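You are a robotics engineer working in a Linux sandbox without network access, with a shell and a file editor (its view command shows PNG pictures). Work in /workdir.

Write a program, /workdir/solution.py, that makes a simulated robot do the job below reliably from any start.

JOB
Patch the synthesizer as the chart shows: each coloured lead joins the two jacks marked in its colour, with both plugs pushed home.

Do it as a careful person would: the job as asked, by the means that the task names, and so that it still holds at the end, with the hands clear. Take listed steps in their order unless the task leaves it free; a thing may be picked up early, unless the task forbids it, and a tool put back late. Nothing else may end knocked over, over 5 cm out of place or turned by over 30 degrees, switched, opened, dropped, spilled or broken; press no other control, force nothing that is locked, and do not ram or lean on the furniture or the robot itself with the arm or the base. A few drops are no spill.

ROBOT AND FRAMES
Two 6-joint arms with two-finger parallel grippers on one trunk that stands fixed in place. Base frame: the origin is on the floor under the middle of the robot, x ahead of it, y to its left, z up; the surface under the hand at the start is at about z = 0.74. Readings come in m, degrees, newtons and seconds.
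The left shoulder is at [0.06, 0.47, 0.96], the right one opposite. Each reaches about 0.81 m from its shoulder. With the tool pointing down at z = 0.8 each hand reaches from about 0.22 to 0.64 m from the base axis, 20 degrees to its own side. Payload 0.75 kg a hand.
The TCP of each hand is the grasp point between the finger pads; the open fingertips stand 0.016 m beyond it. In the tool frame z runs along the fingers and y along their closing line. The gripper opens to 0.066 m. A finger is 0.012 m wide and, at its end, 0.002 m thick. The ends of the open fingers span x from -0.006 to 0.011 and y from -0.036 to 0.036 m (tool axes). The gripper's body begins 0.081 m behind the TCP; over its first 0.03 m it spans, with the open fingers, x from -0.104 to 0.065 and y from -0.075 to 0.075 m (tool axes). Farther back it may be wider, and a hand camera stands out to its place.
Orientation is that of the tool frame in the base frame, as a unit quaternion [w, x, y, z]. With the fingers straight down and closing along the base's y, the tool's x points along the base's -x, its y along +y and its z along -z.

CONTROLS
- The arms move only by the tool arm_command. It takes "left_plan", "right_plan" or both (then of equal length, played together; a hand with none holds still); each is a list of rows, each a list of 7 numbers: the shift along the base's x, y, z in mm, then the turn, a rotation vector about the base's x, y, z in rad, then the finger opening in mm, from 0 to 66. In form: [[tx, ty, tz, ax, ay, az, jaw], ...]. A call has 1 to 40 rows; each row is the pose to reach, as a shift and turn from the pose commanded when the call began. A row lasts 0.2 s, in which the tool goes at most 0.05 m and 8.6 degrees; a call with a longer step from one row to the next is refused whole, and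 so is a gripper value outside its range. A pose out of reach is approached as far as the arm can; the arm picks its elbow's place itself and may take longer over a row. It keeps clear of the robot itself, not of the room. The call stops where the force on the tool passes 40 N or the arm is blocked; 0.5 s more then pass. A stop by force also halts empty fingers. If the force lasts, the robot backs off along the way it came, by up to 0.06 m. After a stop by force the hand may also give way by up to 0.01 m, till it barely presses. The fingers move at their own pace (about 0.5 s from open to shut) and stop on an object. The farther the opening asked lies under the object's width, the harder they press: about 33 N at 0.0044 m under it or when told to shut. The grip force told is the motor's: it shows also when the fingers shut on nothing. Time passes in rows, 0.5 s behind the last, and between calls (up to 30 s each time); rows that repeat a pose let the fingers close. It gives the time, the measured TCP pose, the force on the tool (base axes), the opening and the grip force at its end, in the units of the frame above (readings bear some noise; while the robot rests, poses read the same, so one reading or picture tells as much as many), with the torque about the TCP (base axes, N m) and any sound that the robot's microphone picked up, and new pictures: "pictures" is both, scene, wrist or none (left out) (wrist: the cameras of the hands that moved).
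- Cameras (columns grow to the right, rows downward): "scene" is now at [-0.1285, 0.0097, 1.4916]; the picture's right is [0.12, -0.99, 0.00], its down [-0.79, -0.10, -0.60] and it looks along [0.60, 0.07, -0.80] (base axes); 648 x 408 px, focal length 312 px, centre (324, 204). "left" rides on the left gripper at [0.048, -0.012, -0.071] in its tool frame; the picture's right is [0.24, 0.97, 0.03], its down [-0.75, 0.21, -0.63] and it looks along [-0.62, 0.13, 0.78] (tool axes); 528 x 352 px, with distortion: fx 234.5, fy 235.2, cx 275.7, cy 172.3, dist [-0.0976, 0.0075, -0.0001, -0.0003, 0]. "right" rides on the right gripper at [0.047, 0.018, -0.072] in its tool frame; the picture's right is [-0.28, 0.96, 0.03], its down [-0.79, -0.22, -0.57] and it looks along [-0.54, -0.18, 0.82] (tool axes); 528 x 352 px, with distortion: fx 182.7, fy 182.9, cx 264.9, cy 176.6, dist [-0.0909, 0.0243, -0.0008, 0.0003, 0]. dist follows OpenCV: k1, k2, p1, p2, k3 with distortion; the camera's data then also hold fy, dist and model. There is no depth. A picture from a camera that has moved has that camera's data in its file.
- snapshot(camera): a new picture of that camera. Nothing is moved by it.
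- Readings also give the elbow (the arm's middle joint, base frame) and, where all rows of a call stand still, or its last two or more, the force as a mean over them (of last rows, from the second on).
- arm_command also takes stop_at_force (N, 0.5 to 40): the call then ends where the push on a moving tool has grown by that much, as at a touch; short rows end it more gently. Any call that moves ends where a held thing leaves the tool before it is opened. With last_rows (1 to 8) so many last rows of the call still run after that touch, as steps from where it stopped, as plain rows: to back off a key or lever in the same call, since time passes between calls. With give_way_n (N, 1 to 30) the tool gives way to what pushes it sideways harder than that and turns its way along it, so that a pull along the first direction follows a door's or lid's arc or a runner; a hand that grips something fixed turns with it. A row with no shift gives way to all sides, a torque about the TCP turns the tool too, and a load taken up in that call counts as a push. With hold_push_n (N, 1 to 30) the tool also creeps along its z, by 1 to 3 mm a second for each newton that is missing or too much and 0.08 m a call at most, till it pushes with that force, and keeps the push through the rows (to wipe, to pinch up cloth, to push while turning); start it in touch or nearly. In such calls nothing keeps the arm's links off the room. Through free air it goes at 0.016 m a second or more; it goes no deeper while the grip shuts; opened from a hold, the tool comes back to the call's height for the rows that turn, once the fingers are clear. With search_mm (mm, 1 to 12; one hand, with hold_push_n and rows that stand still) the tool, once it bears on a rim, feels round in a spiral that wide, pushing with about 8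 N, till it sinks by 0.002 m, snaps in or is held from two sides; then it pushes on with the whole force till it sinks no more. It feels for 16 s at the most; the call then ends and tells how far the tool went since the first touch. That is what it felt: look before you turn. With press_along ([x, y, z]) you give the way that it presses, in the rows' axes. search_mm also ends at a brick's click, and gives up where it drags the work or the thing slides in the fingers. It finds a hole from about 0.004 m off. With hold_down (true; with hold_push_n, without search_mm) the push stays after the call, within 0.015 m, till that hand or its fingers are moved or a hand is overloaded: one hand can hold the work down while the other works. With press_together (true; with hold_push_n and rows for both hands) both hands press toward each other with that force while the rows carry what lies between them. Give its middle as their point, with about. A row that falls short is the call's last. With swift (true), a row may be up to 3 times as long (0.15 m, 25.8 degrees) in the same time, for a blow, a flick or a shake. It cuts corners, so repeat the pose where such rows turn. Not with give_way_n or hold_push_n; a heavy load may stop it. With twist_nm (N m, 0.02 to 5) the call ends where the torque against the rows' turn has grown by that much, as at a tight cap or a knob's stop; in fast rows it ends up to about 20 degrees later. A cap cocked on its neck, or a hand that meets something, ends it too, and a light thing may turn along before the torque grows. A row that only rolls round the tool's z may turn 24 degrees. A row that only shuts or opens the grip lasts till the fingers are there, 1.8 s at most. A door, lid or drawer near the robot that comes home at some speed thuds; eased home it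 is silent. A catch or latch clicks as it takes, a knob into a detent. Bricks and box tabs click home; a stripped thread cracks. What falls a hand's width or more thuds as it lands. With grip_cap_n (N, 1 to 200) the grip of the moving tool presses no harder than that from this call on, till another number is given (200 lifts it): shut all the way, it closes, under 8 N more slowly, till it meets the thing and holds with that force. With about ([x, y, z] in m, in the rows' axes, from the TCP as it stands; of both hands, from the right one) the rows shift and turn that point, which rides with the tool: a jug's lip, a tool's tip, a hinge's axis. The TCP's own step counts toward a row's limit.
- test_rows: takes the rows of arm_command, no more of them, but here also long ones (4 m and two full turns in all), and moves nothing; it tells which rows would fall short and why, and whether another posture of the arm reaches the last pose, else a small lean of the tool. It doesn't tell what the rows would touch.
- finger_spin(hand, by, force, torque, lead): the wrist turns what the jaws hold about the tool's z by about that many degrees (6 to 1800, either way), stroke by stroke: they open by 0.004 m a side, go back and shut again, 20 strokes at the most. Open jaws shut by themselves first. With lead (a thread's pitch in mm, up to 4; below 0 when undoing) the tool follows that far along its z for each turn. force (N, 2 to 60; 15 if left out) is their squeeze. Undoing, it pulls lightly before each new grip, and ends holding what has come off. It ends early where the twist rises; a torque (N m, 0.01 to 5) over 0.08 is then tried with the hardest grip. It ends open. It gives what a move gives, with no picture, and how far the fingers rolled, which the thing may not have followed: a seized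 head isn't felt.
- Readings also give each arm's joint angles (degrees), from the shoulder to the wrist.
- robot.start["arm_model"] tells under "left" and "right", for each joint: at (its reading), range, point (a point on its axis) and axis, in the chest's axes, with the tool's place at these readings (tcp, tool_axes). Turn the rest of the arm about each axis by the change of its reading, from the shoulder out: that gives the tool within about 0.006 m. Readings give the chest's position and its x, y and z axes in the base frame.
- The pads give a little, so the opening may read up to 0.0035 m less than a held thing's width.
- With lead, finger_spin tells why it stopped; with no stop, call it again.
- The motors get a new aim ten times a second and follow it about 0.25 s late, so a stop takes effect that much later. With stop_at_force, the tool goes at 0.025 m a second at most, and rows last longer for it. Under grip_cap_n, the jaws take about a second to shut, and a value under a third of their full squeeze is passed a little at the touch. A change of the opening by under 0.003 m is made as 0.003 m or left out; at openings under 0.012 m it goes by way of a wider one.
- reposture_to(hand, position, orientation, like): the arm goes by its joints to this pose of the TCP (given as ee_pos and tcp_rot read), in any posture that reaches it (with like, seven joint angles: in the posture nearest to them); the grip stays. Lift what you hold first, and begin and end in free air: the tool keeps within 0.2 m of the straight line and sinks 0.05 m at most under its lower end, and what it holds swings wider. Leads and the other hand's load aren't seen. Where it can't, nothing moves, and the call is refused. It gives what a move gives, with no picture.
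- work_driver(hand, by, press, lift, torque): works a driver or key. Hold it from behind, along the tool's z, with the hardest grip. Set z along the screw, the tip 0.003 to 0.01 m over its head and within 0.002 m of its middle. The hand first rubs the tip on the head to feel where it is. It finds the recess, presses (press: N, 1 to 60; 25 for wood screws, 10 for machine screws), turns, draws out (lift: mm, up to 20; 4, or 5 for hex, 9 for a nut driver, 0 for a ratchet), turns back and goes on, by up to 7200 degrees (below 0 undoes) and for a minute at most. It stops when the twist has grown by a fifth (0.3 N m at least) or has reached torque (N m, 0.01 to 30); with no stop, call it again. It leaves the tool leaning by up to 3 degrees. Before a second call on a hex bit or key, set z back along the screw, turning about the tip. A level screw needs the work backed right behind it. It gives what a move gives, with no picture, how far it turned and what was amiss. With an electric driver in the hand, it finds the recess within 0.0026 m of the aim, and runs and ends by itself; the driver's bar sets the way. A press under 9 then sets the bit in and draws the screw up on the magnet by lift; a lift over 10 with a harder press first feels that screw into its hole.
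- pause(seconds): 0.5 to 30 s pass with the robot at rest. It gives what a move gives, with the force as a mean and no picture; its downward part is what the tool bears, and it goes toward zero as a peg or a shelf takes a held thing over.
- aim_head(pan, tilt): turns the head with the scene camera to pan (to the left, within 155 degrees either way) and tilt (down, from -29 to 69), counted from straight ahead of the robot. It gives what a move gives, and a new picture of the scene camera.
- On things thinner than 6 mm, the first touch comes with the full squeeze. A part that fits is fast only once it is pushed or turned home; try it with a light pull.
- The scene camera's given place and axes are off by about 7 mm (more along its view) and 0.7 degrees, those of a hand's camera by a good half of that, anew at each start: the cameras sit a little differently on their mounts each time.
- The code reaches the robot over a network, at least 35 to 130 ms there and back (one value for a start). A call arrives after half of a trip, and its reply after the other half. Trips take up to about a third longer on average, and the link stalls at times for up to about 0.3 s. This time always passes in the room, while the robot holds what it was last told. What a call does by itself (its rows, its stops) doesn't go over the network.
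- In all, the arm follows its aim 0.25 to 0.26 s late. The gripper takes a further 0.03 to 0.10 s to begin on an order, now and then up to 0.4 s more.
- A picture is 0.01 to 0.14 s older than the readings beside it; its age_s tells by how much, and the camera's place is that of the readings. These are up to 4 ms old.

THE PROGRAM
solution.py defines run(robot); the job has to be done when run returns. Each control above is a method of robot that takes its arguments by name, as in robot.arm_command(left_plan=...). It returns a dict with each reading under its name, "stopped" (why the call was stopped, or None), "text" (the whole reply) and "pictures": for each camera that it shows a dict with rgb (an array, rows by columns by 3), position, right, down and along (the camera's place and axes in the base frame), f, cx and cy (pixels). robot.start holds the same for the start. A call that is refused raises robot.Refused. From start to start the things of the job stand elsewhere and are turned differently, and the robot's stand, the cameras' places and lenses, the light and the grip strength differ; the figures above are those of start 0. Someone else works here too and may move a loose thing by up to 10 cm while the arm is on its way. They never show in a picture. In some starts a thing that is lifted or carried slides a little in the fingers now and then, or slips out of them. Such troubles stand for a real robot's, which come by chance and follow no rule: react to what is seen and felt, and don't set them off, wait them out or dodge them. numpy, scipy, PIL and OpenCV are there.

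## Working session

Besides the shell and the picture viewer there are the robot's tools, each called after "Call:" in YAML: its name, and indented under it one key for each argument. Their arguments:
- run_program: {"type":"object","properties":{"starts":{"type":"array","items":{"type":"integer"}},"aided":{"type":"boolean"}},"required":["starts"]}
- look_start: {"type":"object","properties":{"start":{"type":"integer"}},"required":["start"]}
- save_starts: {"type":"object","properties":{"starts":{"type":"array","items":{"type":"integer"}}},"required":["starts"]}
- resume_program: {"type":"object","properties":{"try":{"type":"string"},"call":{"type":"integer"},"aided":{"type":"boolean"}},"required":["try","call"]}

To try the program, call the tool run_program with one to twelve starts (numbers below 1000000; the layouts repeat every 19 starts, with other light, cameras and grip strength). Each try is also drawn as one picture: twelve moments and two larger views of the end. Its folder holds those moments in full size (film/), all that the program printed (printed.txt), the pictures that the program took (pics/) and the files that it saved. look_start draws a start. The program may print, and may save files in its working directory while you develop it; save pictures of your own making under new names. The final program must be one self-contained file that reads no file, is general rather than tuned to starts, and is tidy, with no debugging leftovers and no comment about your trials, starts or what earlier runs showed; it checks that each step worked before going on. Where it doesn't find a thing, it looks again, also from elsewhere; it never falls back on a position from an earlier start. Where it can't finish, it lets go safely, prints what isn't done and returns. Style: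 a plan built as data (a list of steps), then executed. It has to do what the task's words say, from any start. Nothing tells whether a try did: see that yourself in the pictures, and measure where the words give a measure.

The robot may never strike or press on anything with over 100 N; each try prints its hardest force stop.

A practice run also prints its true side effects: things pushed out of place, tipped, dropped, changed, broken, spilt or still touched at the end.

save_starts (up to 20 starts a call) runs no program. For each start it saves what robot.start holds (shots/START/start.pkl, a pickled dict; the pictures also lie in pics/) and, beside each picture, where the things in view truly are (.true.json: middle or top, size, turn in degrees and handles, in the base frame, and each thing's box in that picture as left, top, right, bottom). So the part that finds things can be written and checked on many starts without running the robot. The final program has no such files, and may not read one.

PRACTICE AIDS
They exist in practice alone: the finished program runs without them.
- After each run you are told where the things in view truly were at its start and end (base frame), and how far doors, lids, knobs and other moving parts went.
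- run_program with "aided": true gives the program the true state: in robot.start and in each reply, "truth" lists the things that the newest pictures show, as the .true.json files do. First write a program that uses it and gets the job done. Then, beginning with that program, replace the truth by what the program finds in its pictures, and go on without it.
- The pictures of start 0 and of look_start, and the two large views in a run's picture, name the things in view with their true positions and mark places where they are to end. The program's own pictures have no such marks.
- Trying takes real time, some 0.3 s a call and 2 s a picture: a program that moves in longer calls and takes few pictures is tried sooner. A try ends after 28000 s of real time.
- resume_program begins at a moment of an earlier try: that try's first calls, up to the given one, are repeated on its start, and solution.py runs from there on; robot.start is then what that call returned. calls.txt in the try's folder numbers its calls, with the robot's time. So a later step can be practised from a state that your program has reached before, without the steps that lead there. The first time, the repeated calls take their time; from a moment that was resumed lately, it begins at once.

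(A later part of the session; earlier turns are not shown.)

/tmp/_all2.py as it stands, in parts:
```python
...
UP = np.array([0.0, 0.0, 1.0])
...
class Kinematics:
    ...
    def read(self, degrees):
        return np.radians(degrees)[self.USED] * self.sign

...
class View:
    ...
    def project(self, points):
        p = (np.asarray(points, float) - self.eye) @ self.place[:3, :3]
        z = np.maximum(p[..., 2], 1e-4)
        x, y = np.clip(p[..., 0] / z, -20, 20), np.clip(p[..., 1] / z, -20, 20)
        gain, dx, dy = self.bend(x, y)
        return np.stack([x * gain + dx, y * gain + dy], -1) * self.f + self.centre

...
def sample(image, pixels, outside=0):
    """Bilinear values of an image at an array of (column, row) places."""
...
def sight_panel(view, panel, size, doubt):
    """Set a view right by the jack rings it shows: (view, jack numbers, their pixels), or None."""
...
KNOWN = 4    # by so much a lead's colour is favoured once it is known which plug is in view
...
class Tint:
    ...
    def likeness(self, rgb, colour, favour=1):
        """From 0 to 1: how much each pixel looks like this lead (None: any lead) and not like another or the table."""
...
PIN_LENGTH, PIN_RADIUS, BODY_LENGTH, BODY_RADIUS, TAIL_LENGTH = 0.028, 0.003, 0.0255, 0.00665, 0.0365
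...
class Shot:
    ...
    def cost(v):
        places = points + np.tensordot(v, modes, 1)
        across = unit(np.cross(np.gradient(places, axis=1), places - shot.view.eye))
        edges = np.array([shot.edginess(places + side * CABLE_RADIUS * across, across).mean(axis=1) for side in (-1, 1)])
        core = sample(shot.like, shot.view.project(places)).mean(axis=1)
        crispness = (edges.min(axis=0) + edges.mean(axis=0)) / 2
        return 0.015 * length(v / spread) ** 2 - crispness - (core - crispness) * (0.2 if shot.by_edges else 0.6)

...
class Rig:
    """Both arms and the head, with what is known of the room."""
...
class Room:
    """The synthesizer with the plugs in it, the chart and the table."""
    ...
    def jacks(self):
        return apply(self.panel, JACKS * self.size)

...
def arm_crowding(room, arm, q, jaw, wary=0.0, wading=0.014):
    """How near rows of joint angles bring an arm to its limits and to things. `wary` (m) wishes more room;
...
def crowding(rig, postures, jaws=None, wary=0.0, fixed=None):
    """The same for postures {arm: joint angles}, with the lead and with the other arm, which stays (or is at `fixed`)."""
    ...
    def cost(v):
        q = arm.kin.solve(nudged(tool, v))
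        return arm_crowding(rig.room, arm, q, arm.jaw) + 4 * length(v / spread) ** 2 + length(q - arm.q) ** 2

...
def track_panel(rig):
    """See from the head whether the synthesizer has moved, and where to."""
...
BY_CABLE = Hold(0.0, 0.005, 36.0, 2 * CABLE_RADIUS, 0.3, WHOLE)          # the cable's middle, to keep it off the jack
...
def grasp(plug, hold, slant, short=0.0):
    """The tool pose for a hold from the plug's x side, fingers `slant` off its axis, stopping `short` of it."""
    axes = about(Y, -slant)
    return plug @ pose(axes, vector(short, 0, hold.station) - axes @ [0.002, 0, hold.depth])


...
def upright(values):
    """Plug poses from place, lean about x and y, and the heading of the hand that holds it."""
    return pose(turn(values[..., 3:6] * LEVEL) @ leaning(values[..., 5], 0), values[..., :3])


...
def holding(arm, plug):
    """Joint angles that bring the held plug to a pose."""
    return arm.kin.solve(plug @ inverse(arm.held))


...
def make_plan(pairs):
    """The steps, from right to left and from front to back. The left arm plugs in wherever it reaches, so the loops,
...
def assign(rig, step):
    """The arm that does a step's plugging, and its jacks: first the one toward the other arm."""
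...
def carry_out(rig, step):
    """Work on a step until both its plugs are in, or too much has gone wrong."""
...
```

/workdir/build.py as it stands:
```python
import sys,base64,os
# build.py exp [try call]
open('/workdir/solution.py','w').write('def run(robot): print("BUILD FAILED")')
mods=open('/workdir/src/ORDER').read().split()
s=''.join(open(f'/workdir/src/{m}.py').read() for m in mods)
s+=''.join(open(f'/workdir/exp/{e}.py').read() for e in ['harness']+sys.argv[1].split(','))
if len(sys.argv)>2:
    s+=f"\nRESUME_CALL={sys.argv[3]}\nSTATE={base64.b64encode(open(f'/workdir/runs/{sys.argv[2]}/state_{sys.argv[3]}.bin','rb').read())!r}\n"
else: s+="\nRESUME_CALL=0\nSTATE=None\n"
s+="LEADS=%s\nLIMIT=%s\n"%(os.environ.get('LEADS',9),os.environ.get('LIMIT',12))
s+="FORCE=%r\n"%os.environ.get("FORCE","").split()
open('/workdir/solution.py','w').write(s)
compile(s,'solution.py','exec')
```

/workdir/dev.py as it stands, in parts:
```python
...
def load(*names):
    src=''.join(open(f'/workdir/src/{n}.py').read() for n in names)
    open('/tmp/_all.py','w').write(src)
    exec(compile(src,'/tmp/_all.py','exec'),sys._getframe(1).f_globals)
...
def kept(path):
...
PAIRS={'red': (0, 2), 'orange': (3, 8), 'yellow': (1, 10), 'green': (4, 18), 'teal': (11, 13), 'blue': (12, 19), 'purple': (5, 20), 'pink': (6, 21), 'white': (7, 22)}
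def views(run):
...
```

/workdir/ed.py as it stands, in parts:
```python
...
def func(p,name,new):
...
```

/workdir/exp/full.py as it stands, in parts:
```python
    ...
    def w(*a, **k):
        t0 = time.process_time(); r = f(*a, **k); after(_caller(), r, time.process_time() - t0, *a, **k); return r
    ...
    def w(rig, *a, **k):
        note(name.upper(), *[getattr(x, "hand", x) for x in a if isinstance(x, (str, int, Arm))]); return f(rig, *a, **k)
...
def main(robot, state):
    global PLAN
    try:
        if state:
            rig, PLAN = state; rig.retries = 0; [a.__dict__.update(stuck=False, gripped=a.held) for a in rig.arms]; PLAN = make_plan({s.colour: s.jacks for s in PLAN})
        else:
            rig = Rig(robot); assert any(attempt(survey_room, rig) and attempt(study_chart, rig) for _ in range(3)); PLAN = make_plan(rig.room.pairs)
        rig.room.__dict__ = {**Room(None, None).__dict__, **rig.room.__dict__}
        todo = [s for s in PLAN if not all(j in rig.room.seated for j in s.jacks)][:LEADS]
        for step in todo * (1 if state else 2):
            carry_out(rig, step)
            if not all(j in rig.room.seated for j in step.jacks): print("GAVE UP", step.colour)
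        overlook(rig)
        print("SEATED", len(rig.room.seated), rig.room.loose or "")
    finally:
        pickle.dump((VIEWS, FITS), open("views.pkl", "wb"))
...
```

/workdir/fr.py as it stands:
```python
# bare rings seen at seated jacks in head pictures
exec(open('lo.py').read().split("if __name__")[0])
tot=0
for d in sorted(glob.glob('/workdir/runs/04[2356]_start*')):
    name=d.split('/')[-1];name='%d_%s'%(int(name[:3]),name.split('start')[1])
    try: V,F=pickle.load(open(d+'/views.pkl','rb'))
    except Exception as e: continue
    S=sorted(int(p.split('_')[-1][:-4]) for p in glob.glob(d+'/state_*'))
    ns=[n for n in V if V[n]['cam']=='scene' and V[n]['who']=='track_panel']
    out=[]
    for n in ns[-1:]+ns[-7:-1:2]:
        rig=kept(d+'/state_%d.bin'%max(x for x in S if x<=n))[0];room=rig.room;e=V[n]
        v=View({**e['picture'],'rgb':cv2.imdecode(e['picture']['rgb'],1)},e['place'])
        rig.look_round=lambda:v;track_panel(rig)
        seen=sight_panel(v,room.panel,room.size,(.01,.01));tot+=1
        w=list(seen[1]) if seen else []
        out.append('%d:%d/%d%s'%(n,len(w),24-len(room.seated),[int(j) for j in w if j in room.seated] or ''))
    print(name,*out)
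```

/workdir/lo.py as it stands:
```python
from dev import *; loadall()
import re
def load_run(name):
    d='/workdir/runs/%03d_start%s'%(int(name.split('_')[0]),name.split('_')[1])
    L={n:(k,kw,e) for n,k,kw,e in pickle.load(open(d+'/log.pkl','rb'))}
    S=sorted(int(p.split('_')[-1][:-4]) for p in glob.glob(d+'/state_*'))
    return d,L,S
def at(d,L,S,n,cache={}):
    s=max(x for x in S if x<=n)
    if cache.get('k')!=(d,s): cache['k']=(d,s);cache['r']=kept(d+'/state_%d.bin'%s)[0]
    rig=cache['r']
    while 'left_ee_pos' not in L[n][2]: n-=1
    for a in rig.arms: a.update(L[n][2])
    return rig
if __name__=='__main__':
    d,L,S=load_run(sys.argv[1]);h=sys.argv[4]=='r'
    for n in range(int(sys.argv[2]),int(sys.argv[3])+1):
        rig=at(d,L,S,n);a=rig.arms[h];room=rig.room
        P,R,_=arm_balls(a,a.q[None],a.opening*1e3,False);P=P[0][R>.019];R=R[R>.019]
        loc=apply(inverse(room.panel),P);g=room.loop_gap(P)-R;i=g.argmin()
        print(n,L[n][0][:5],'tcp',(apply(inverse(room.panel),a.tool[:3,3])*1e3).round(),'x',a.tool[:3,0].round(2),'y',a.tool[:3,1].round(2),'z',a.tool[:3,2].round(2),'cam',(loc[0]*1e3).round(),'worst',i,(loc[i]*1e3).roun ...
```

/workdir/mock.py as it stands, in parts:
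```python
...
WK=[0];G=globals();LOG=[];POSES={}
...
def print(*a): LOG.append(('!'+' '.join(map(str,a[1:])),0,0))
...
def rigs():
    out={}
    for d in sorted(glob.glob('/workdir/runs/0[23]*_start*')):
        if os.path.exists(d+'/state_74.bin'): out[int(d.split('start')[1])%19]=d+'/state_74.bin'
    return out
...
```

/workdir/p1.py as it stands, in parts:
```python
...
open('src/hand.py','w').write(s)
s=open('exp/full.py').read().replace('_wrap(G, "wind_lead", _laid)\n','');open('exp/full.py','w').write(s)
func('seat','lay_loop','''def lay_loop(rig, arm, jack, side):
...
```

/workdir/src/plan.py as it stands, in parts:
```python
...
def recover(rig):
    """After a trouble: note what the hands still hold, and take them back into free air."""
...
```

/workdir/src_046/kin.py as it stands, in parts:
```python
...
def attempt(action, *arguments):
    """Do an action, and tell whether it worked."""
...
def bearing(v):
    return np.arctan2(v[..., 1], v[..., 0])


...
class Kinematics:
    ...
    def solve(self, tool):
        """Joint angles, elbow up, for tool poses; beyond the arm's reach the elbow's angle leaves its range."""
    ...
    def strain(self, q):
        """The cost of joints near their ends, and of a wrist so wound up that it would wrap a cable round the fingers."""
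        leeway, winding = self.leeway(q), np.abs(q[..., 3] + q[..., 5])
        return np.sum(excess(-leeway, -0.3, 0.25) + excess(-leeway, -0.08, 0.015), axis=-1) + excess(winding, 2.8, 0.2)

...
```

```bash
cd /workdir && python - <<'EOF'
s=open('fr.py').read()
s=s.replace("""        out.append('%d:%d/%d%s'%(n,len(w),24-len(room.seated),[int(j) for j in w if j in room.seated] or ''))
    print(name,*out)""","""        for j in w:
            if j in room.seated:
                rgb=sample(v.rgb,v.project(room.jacks[j]+np.outer(np.linspace(0,.025,6),UP))).astype(np.float32)
                out.append('%d:%d %.2f'%(n,j,rig.head_tint.likeness(rgb,room.seated[j],KNOWN).mean()))
    if out: print(name,*out,sep=' | ')""")
open('fr.py','w').write(s)
EOF
timeout 550 python fr.py; cat /tmp/m3.txt
```

```text
43_76 | 1354:18 1.00 | 1354:20 1.00 | 1087:18 1.00 | 1190:18 1.00
43_81 | 1337:1 0.98 | 1406:1 0.98
43_82 | 174:22 0.94
43_83 | 1371:12 0.47
43_85 | 1038:21 0.98 | 1138:21 0.98
43_87 | 1367:21 0.99 | 1276:21 1.00
43_90 | 1349:18 1.00 | 1071:18 1.00 | 1174:18 1.00 | 1174:20 1.00
43_92 | 1383:20 1.00 | 1067:20 1.00 | 1167:18 1.00
43_94 | 1297:18 1.00 | 1036:20 1.00 | 1211:18 1.00
45_122 | 1372:1 0.98 | 1372:8 0.98 | 1372:18 1.00 | 1099:18 1.00 | 1200:18 1.00 | 1284:8 0.98
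45_126 | 1378:18 1.00 | 1211:18 1.00
45_131 | 1372:18 1.00 | 1087:18 1.00 | 1190:18 1.00
45_132 | 1117:18 1.00 | 1295:18 1.00
45_99 | 619:21 0.99
46_133 | 1177:18 1.00
46_138 | 1337:8 0.95 | 1337:18 1.00 | 1055:8 0.95 | 1055:18 1.00 | 1171:18 1.00 | 1253:8 0.95 | 1253:18 1.00
46_139 | 1261:4 0.93 | 1360:21 0.95 | 1443:5 0.00
46_140 | 1391:18 1.00 | 1138:18 1.00
46_143 | 1418:1 0.99 | 1418:18 1.00 | 1418:20 1.00 | 1063:18 1.00 | 1063:20 1.00 | 1216:18 1.00 | 1332:20 1.00 | 1332:21 0.98
46_144 | 1503:1 0.00 | 1503:10 0.00 | 1406:1 0.00 | 1406:10 0.00
46_146 | 1513:21 0.97 | 1219:21 0.75
46_147 | 2688:18 1.00 | 2278:18 1.00 | 2381:18 1.00 | 2543:18 1.00
46_151 | 1197:18 1.00
  nostraight take_cable 1960 T [0.37 0.14 0.93] q [  68.   44.   83. -153.   35.  128.] -> [[55.0, 50.0, 56.0, 87.0, 25.0, -146.0], [58.0, 57.0, 42.0, 72.0, 24.0, -129.0]] 0.08
  nostraight take_cable 1960 T [0.36 0.14 0.93] q [  68.   44.   83. -151.   34.  122.] -> [[59.0, 49.0, 60.0, 98.0, 22.0, -152.0], [61.0, 57.0, 46.0, 80.0, 20.0, -132.0]] 0.08
C1h 1.1 0.9 1.9 | H2h 0.0 0.1 0.4 | H2w 0.0 0.0 3.2 | I1h 0.0 0.2 0.7 | I1w 6.6 10.7 32.3 | I2h 2.8 0.4 11.9 | I2w 4.6 6.1 34.7 | L2h 5.2 5.6 66.0 | T2h 1.0 0.1 2.5 | 
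{'gapI1': [-93.9, -69.2, -41.9], 'gapI2': [-54.8, -32.3, -15.3], 'gapT2': [-87.4, -30.8, -10.8], 'plan_meeting': [1.6, 6.1, 9.0], 'plan_take': [1.2, 2.2, 16.8], 'hang_anew': [5.5, 7.1, 7.5], 'plan_waiting': [0.5, 5.6, 18.7], 'travel': [0.2, 3.3, 14.4], 'take_cable': [1.5, 11.2, 27.3], 'lay_cable': [3.5, 9.1, 13.8]}
[(0, 'orange', '!there is no room for the right hand to look'), (0, 'red', 'plan_waiting', 19), (9, 'blue', 'plan_take', 16), (18, 'red', 'take_cable', 27), (18, 'red', '!the right arm cannot go straight there'), (18, 'red', 'take_cable', 27), (18, 'red', 'plan_take', 17), (18, 'red', '!the right arm cannot go straight there'), (18, 'red', 'take_cable', 26)]
```

```bash
cd /workdir && cat > m4.py <<'EOF'
exec(open('mock.py').read().split("if __name")[0])
R=rigs();plan=make_plan(PAIRS);n=int(sys.argv[1]);P=builtins.print
_f=feasible
def feasible(rig,cost,*a,**k):
    v=_f(rig,cost,*a,**k);fr=sys._getframe(1)
    if fr.f_code.co_name=='take_cable' and rig.room.lead in sys.argv[2:]:
        L=fr.f_locals;room=rig.room;h,w=L['helper'],L['worker'];V=v[None]
        near,far=(h.kin.solve(grasp(L['middles'](V),BY_CABLE,V[:,7],s)) for s in(-.02,.07));qw=holding(w,upright(V))
        P(room.lead,'cost',cost(V).round(1),'v',v.round(2),'foot',L['foot'].round(2),'mid',L['middles'](v)[:3,3].round(2),'near',np.degrees(near[0]).round(),'far',np.degrees(far[0]).round())
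        P('  strain',h.kin.strain(near).round(1),h.kin.strain(far).round(1),w.kin.strain(qw).round(1),'arm',arm_crowding(room,h,near,36,.03).round(1),arm_crowding(room,h,far,66,.02).round(1),arm_crowding(room,w,qw,13,.03).round(1),'all',crowding(rig,{w:qw,h:near},{h:36},.03).round(1))
    return v
rig=kept(R[n])[0];rig.retries=0;rig.room.__dict__={**Room(None,None).__dict__,**rig.room.__dict__}
P(rig.room.panel[:3,3],np.degrees(bearing(rig.room.panel[:3,0])),rig.room.size,[np.degrees(x).round() for x in rig.arms[1].kin.__dict__.values() if np.shape(x) in((6,2),(2,6))])
for a in rig.arms: a.stuck=False
for st in plan: WK[0]=assign(rig,st)[0];carry_out(rig,st)
EOF
timeout 300 python m4.py 18 orange yellow red; sed -n 95,208p src/kin.py
```

```text
[0.4391 0.1579 0.8051] 10.13722287004302 1.0141260251239177 [array([[-175.,  175.],
       [-104.,   70.],
       [   2.,  178.],
       [-175.,  175.],
       [-105.,  126.],
       [-175.,  175.]])]
orange cost [12.7] v [ 0.27  0.22  1.03 -0.1   0.71 -1.23  1.03  1.17] foot [0.48 0.19 0.84] mid [0.4  0.2  0.96] near [  67.   57.   49. -122.   17.   84.] far [  67.   41.   85. -152.   32.  117.]
  strain [1.7] [0.] [0.] arm [7.5] [0.4] [0.] all [11.4]
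yellow cost [6.4] v [ 0.23  0.21  1.03 -0.04  0.76 -1.04  1.74  1.24] foot [0.43 0.22 0.84] mid [0.35 0.22 0.96] near [  62.   57.   42.   61.   23. -107.] far [  57.   39.   75.   96.   26. -147.]
  strain [1.1] [0.1] [0.] arm [3.4] [0.1] [0.] all [5.3]
red cost [25.6] v [ 0.24  0.19  1.03 -0.07  0.69 -0.68  1.01  0.95] foot [0.47 0.23 0.84] mid [0.38 0.21 0.96] near [  69.   57.   49. -119.   18.   86.] far [  68.   43.   83. -152.   33.  122.]
  strain [1.6] [0.] [0.] arm [3.8] [0.6] [0.] all [23.2]
red cost [25.5] v [ 0.23  0.2   1.02  0.13  0.83 -0.66  1.03  0.93] foot [0.47 0.23 0.84] mid [0.38 0.21 0.96] near [  70.   57.   50. -121.   19.   84.] far [  68.   44.   84. -153.   34.  118.]
  strain [1.4] [0.1] [0.] arm [3.8] [0.6] [0.] all [22.8]

def nudged(t, change):
    """A pose turned about its own origin by change[:3] and shifted by change[3:6], in the base's axes."""
    return pose(turn(change[..., :3]) @ t[:3, :3], t[:3, 3] + change[..., 3:6])


def frame(z, x):
    z = unit(z)
    x = unit(x - dot(x, z)[..., None] * z)
    return np.stack(np.broadcast_arrays(x, np.cross(z, x), z), -1)


def leaning(azimuth, tilt):
    """Tool axes with the fingers `tilt` off straight down toward `azimuth`, camera underneath."""
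    return about(Z, azimuth) @ about(Y, np.pi - tilt)


def sheet(xs, ys, z=0.0):
    return vector(xs[:, None], ys[None, :], z)


def box_gap(points, low, high):
    """Distance from points to a box; negative inside it."""
    out = np.maximum(np.subtract(low, points), np.subtract(points, high))
    return length(np.maximum(out, 0)) + np.minimum(out.max(axis=-1), 0)


def excess(value, limit, scale):
    """A cost that is nothing up to `limit` and 1 at `scale` beyond it."""
    return (np.maximum(value - limit, 0) / scale) ** 2


def minimise(cost, centres, spread, count=600, rounds=8):
    """The values near one of the centres that cost least, and their cost; `cost` takes many rows at once."""
    centres, spread = np.atleast_2d(centres), np.asarray(spread, float)
    trials = np.vstack([centres, centres[np.arange(count) % len(centres)] + DICE.normal(size=(count, len(spread))) * spread])
    for shrink in np.geomspace(0.6, 0.05, rounds):
        best = trials[np.argsort(cost(trials))[:10]]
        steps = DICE.normal(size=(150, len(spread))) * (DICE.random((150, len(spread))) < 0.6)
        trials = np.vstack([best, np.repeat(best, 15, axis=0) + steps * spread * shrink])
    costs = cost(trials)
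    return trials[np.argmin(costs)], float(costs.min())


class Kinematics:
    """One arm as waist, shoulder, elbow and a z-y-z wrist; angles in radians, one set or many."""
    USED = [0, 1, 3, 4, 5, 6]

    def __init__(self, model, chest):
        point = apply(chest, np.array(model["point"])[self.USED])
        flip = np.sign(model["axis"][0][2])
        self.sign = np.array([flip, 1, 1, flip, 1, flip])
        self.range = np.sort(np.radians(model["range"])[self.USED] * self.sign[:, None])
        q = self.read(model["at"])
        self.shoulder = point[1]
        self.upper = (about(Z, q[0]) @ about(Y, q[1])).T @ (point[2] - point[1]) * [1, 0, 1]
        self.fore = length(point[4] - point[2])
        self.hand = length(apply(chest, model["tcp"]) - point[4])

    def read(self, degrees):
        return np.radians(degrees)[self.USED] * self.sign

    def chain(self, q):
        r = about(Z, q[..., 0]) @ about(Y, q[..., 1])
        elbow = self.shoulder + r @ self.upper
        r = r @ about(Y, q[..., 2])
        wrist = elbow + r[..., 2] * self.fore
        r = r @ about(Z, q[..., 3]) @ about(Y, q[..., 4]) @ about(Z, q[..., 5])
        return elbow, wrist, pose(r, wrist + r[..., 2] * self.hand)

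    def forward(self, q):
        return self.chain(q)[2]

    def solve(self, tool):
        """Joint angles, elbow up, for tool poses; beyond the arm's reach the elbow's angle leaves its range."""
        d = tool[..., :3, 3] - tool[..., :3, 2] * self.hand - self.shoulder
        a, b = length(self.upper), self.fore
        c = np.clip(length(d), abs(a - b) + 1e-3, a + b - 1e-6)
        crook = np.arctan2(self.upper[0], self.upper[2])
        lift = np.arctan2(length(d[..., :2]), d[..., 2]) - np.arccos((a * a + c * c - b * b) / (2 * a * c)) - crook
        elbow = np.pi - np.arccos((a * a + b * b - c * c) / (2 * a * b)) + crook - 3 * (length(d) - c)
        r = about(Y, -lift - elbow) @ about(Z, -bearing(d)) @ tool[..., :3, :3]
        return np.stack([bearing(d), lift, elbow, bearing(r[..., 2]), np.arccos(np.clip(r[..., 2, 2], -1, 1)),
                         np.arctan2(r[..., 2, 1], -r[..., 2, 0])], -1)

    def leeway(self, q):
        """How far each joint is from its ends, a stretched elbow and a straight wrist; negative if too near."""
        low = np.maximum(self.range[:, 0] + 0.15, [-9, -9, 0.5, -9, 0.22, -9])
        return np.minimum(q - low, self.range[:, 1] - 0.15 - q)

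    def strain(self, q):
        """The cost of joints near their ends, and of a wrist so wound up that it would wrap a cable round the fingers."""
        leeway, winding = self.leeway(q), np.abs(q[..., 3] + q[..., 5])
        return np.sum(excess(-leeway, -0.3, 0.25) + excess(-leeway, -0.08, 0.015), axis=-1) + excess(winding, 2.8, 0.2)

    def axes(self, q):
        elbow, wrist, tool = self.chain(q)
        waist = about(Z, q[0])
        forearm = waist @ about(Y, q[1] + q[2]) @ about(Z, q[3])
        return (np.array([UP, waist[:, 1], waist[:, 1], forearm[:, 2], forearm[:, 1], tool[:3, 2]]),
                np.array([self.shoulder, self.shoulder, elbow, wrist, wrist, wrist]))

    def torques(self, q, point, force):
        axes, pivots = self.axes(q)
        return dot(axes, np.cross(point - pivots, force))

    def weight(self, q):
        """Rough torques (N m) of the arm's own weight."""
        elbow, wrist, tool = self.chain(q)
        out = np.zeros(6)
        for newtons, point, joints in ((7.8, 0.3 * self.shoulder + 0.7 * elbow, 2), (7.2, 0.37 * elbow + 0.63 * wrist, 3),
                                       (6.5, apply(tool, [-0.01, 0, -0.1]), 6)):
            out[:joints] += self.torques(q, point, -UP * newtons)[:joints]
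        return out
```

```bash
cd /workdir && python - <<'EOF'
from ed import *
func('plan','run','''def check_patch(rig):
    """With the arms aside, see whether a plug has come out again: its jack's ring shows, and nothing of its colour."""
    overlook(rig)
    room, view = rig.room, rig.scene
    seen = sight_panel(view, room.panel, room.size, (0.01, 0.01))
    for jack in set(room.seated).intersection(seen[1] if seen else ()):
        body = sample(view.rgb, view.project(room.jacks[jack] + np.outer(np.linspace(0, BODY_LENGTH, 6), UP)))
        if rig.head_tint.likeness(body, room.seated[jack], KNOWN).mean() < 0.1:
            del room.seated[jack]


def run(robot):
    rig = Rig(robot)
    if not any(attempt(survey_room, rig) and attempt(study_chart, rig) for _ in range(3)):
        print("Not done: no lead is patched")
        return
    plan = make_plan(rig.room.pairs)
    for _ in range(2):    # the second round takes up what the first had to leave
        for step in plan:
            carry_out(rig, step)
        if not attempt(check_patch, rig):
            recover(rig)
            attempt(check_patch, rig)
    for step in plan:
        if any(jack not in rig.room.seated or jack in rig.room.loose for jack in step.jacks):
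            print("Not done: the %s lead is not home in both its jacks" % step.colour)
''')
s=open('exp/full.py').read()
a=s.index("        for step in todo * (1 if state else 2):");b=s.index('        print("SEATED"')
s=s[:a]+'''        for _ in range(1 if state else 2):
            for step in todo:
                carry_out(rig, step)
                if not all(j in rig.room.seated for j in step.jacks): print("GAVE UP", step.colour)
            had = len(rig.room.seated)
            if not attempt(check_patch, rig):
                recover(rig); attempt(check_patch, rig)
            if len(rig.room.seated) < had: print("CAME OUT", had - len(rig.room.seated))
'''+s[b:]
open('exp/full.py','w').write(s)
EOF
tail -42 src/plan.py; sed -n 1,40p src/kin.py; cat > fr2.py <<'EOF'
exec(open('lo.py').read().split("if __name__")[0])
def overlook(rig): track_panel(rig)
for d in sorted(glob.glob('/workdir/runs/046_start*')):
    V,F=pickle.load(open(d+'/views.pkl','rb'))
    S=sorted(int(p.split('_')[-1][:-4]) for p in glob.glob(d+'/state_*'))
    n=[n for n in V if V[n]['cam']=='scene' and V[n]['who']=='track_panel'][-1]
    rig=kept(d+'/state_%d.bin'%S[-1])[0];e=V[n]
    rig.head_picture={**e['picture'],'rgb':cv2.imdecode(e['picture']['rgb'],1)};rig.look_round=lambda:rig.scene
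    a=len(rig.room.seated);check_patch(rig);print(d[-8:],a,len(rig.room.seated),end=' | ')
EOF
python fr2.py; python lint.py | tail -1
```

```text
    rig.room.lead, failures, (worker, jacks) = step.colour, Counter(), assign(rig, step)
    while sum(failures.values()) < 16 and failures[pick_up] < 7:
        action, *arguments = advance(rig, step, worker, jacks, failures)
        if action is None:
            return
        rig.retries = failures[action]
        if action is unplug:
            failures[unplug], failures[catch_other_end] = failures[unplug] + 1, 1
        if not (attempt(action, rig, *arguments) and attempt(rig.check_holds)):
            failures[action] += 1
            recover(rig)
            if action is hand_over and failures[action] % 5 == 0:
                empty_hands(rig)
    empty_hands(rig)


def check_patch(rig):
    """With the arms aside, see whether a plug has come out again: its jack's ring shows, and nothing of its colour."""
    overlook(rig)
    room, view = rig.room, rig.scene
    seen = sight_panel(view, room.panel, room.size, (0.01, 0.01))
    for jack in set(room.seated).intersection(seen[1] if seen else ()):
        body = sample(view.rgb, view.project(room.jacks[jack] + np.outer(np.linspace(0, BODY_LENGTH, 6), UP)))
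        if rig.head_tint.likeness(body, room.seated[jack], KNOWN).mean() < 0.1:
            del room.seated[jack]


def run(robot):
    rig = Rig(robot)
    if not any(attempt(survey_room, rig) and attempt(study_chart, rig) for _ in range(3)):
        print("Not done: no lead is patched")
        return
    plan = make_plan(rig.room.pairs)
    for _ in range(2):    # the second round takes up what the first had to leave
        for step in plan:
            carry_out(rig, step)
        if not attempt(check_patch, rig):
            recover(rig)
            attempt(check_patch, rig)
    for step in plan:
        if any(jack not in rig.room.seated or jack in rig.room.loose for jack in step.jacks):
            print("Not done: the %s lead is not home in both its jacks" % step.colour)
"""Patch the synthesizer as its chart shows.

The robot measures the panel, and its own errors, by the jacks and reads the chart. That gives the plan: one step for
each lead. In a step one hand, the worker, plugs in. The other, the helper, hands it the plugs by their pins, keeps the
cable off the jack, and lays the finished loop clear of the jacks that are still needed.
"""
from collections import Counter, namedtuple

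import cv2
import numpy as np
from scipy.ndimage import maximum_filter
from scipy.optimize import linear_sum_assignment
from scipy.spatial.transform import Rotation

# ---------------------------------------------------------------------------------------------- geometry

UP = np.array([0.0, 0.0, 1.0])
LEVEL = np.array([1.0, 1.0, 0.0])
X, Y, Z = 0, 1, 2
DICE = np.random.default_rng(0)


class Trouble(Exception):
    """A step did not work."""


def attempt(action, *arguments):
    """Do an action, and tell whether it worked."""
    try:
        action(*arguments)
    except (Trouble, ValueError) as trouble:    # the latter from a fit that has nothing to go by
        print("Trouble:", trouble)
        return False
    return True


def length(v):
    return np.linalg.norm(v, axis=-1)


start133 18 18 | start138 18 18 | start139 18 18 | start140 18 18 | start142 18 18 | start143 18 18 | start144 18 16 | start146 18 18 | start147 18 18 | start149 18 18 | start151 18 18 | _start99 18 18 | unused globals set() attrs set() lines 2384 longest 133
```

```bash
cd /workdir && cp -r src src_047 && LIMIT=40 python build.py full && python -c "import ast;ast.parse(open('solution.py').read())" && grep -n "^LEADS\|^LIMIT\|^FORCE" solution.py; df -h /workdir | tail -1
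```

```text
2556:LEADS=9
2557:LIMIT=40
2558:FORCE=[]
/dev/vda        252G   13G   69G  16% /
```

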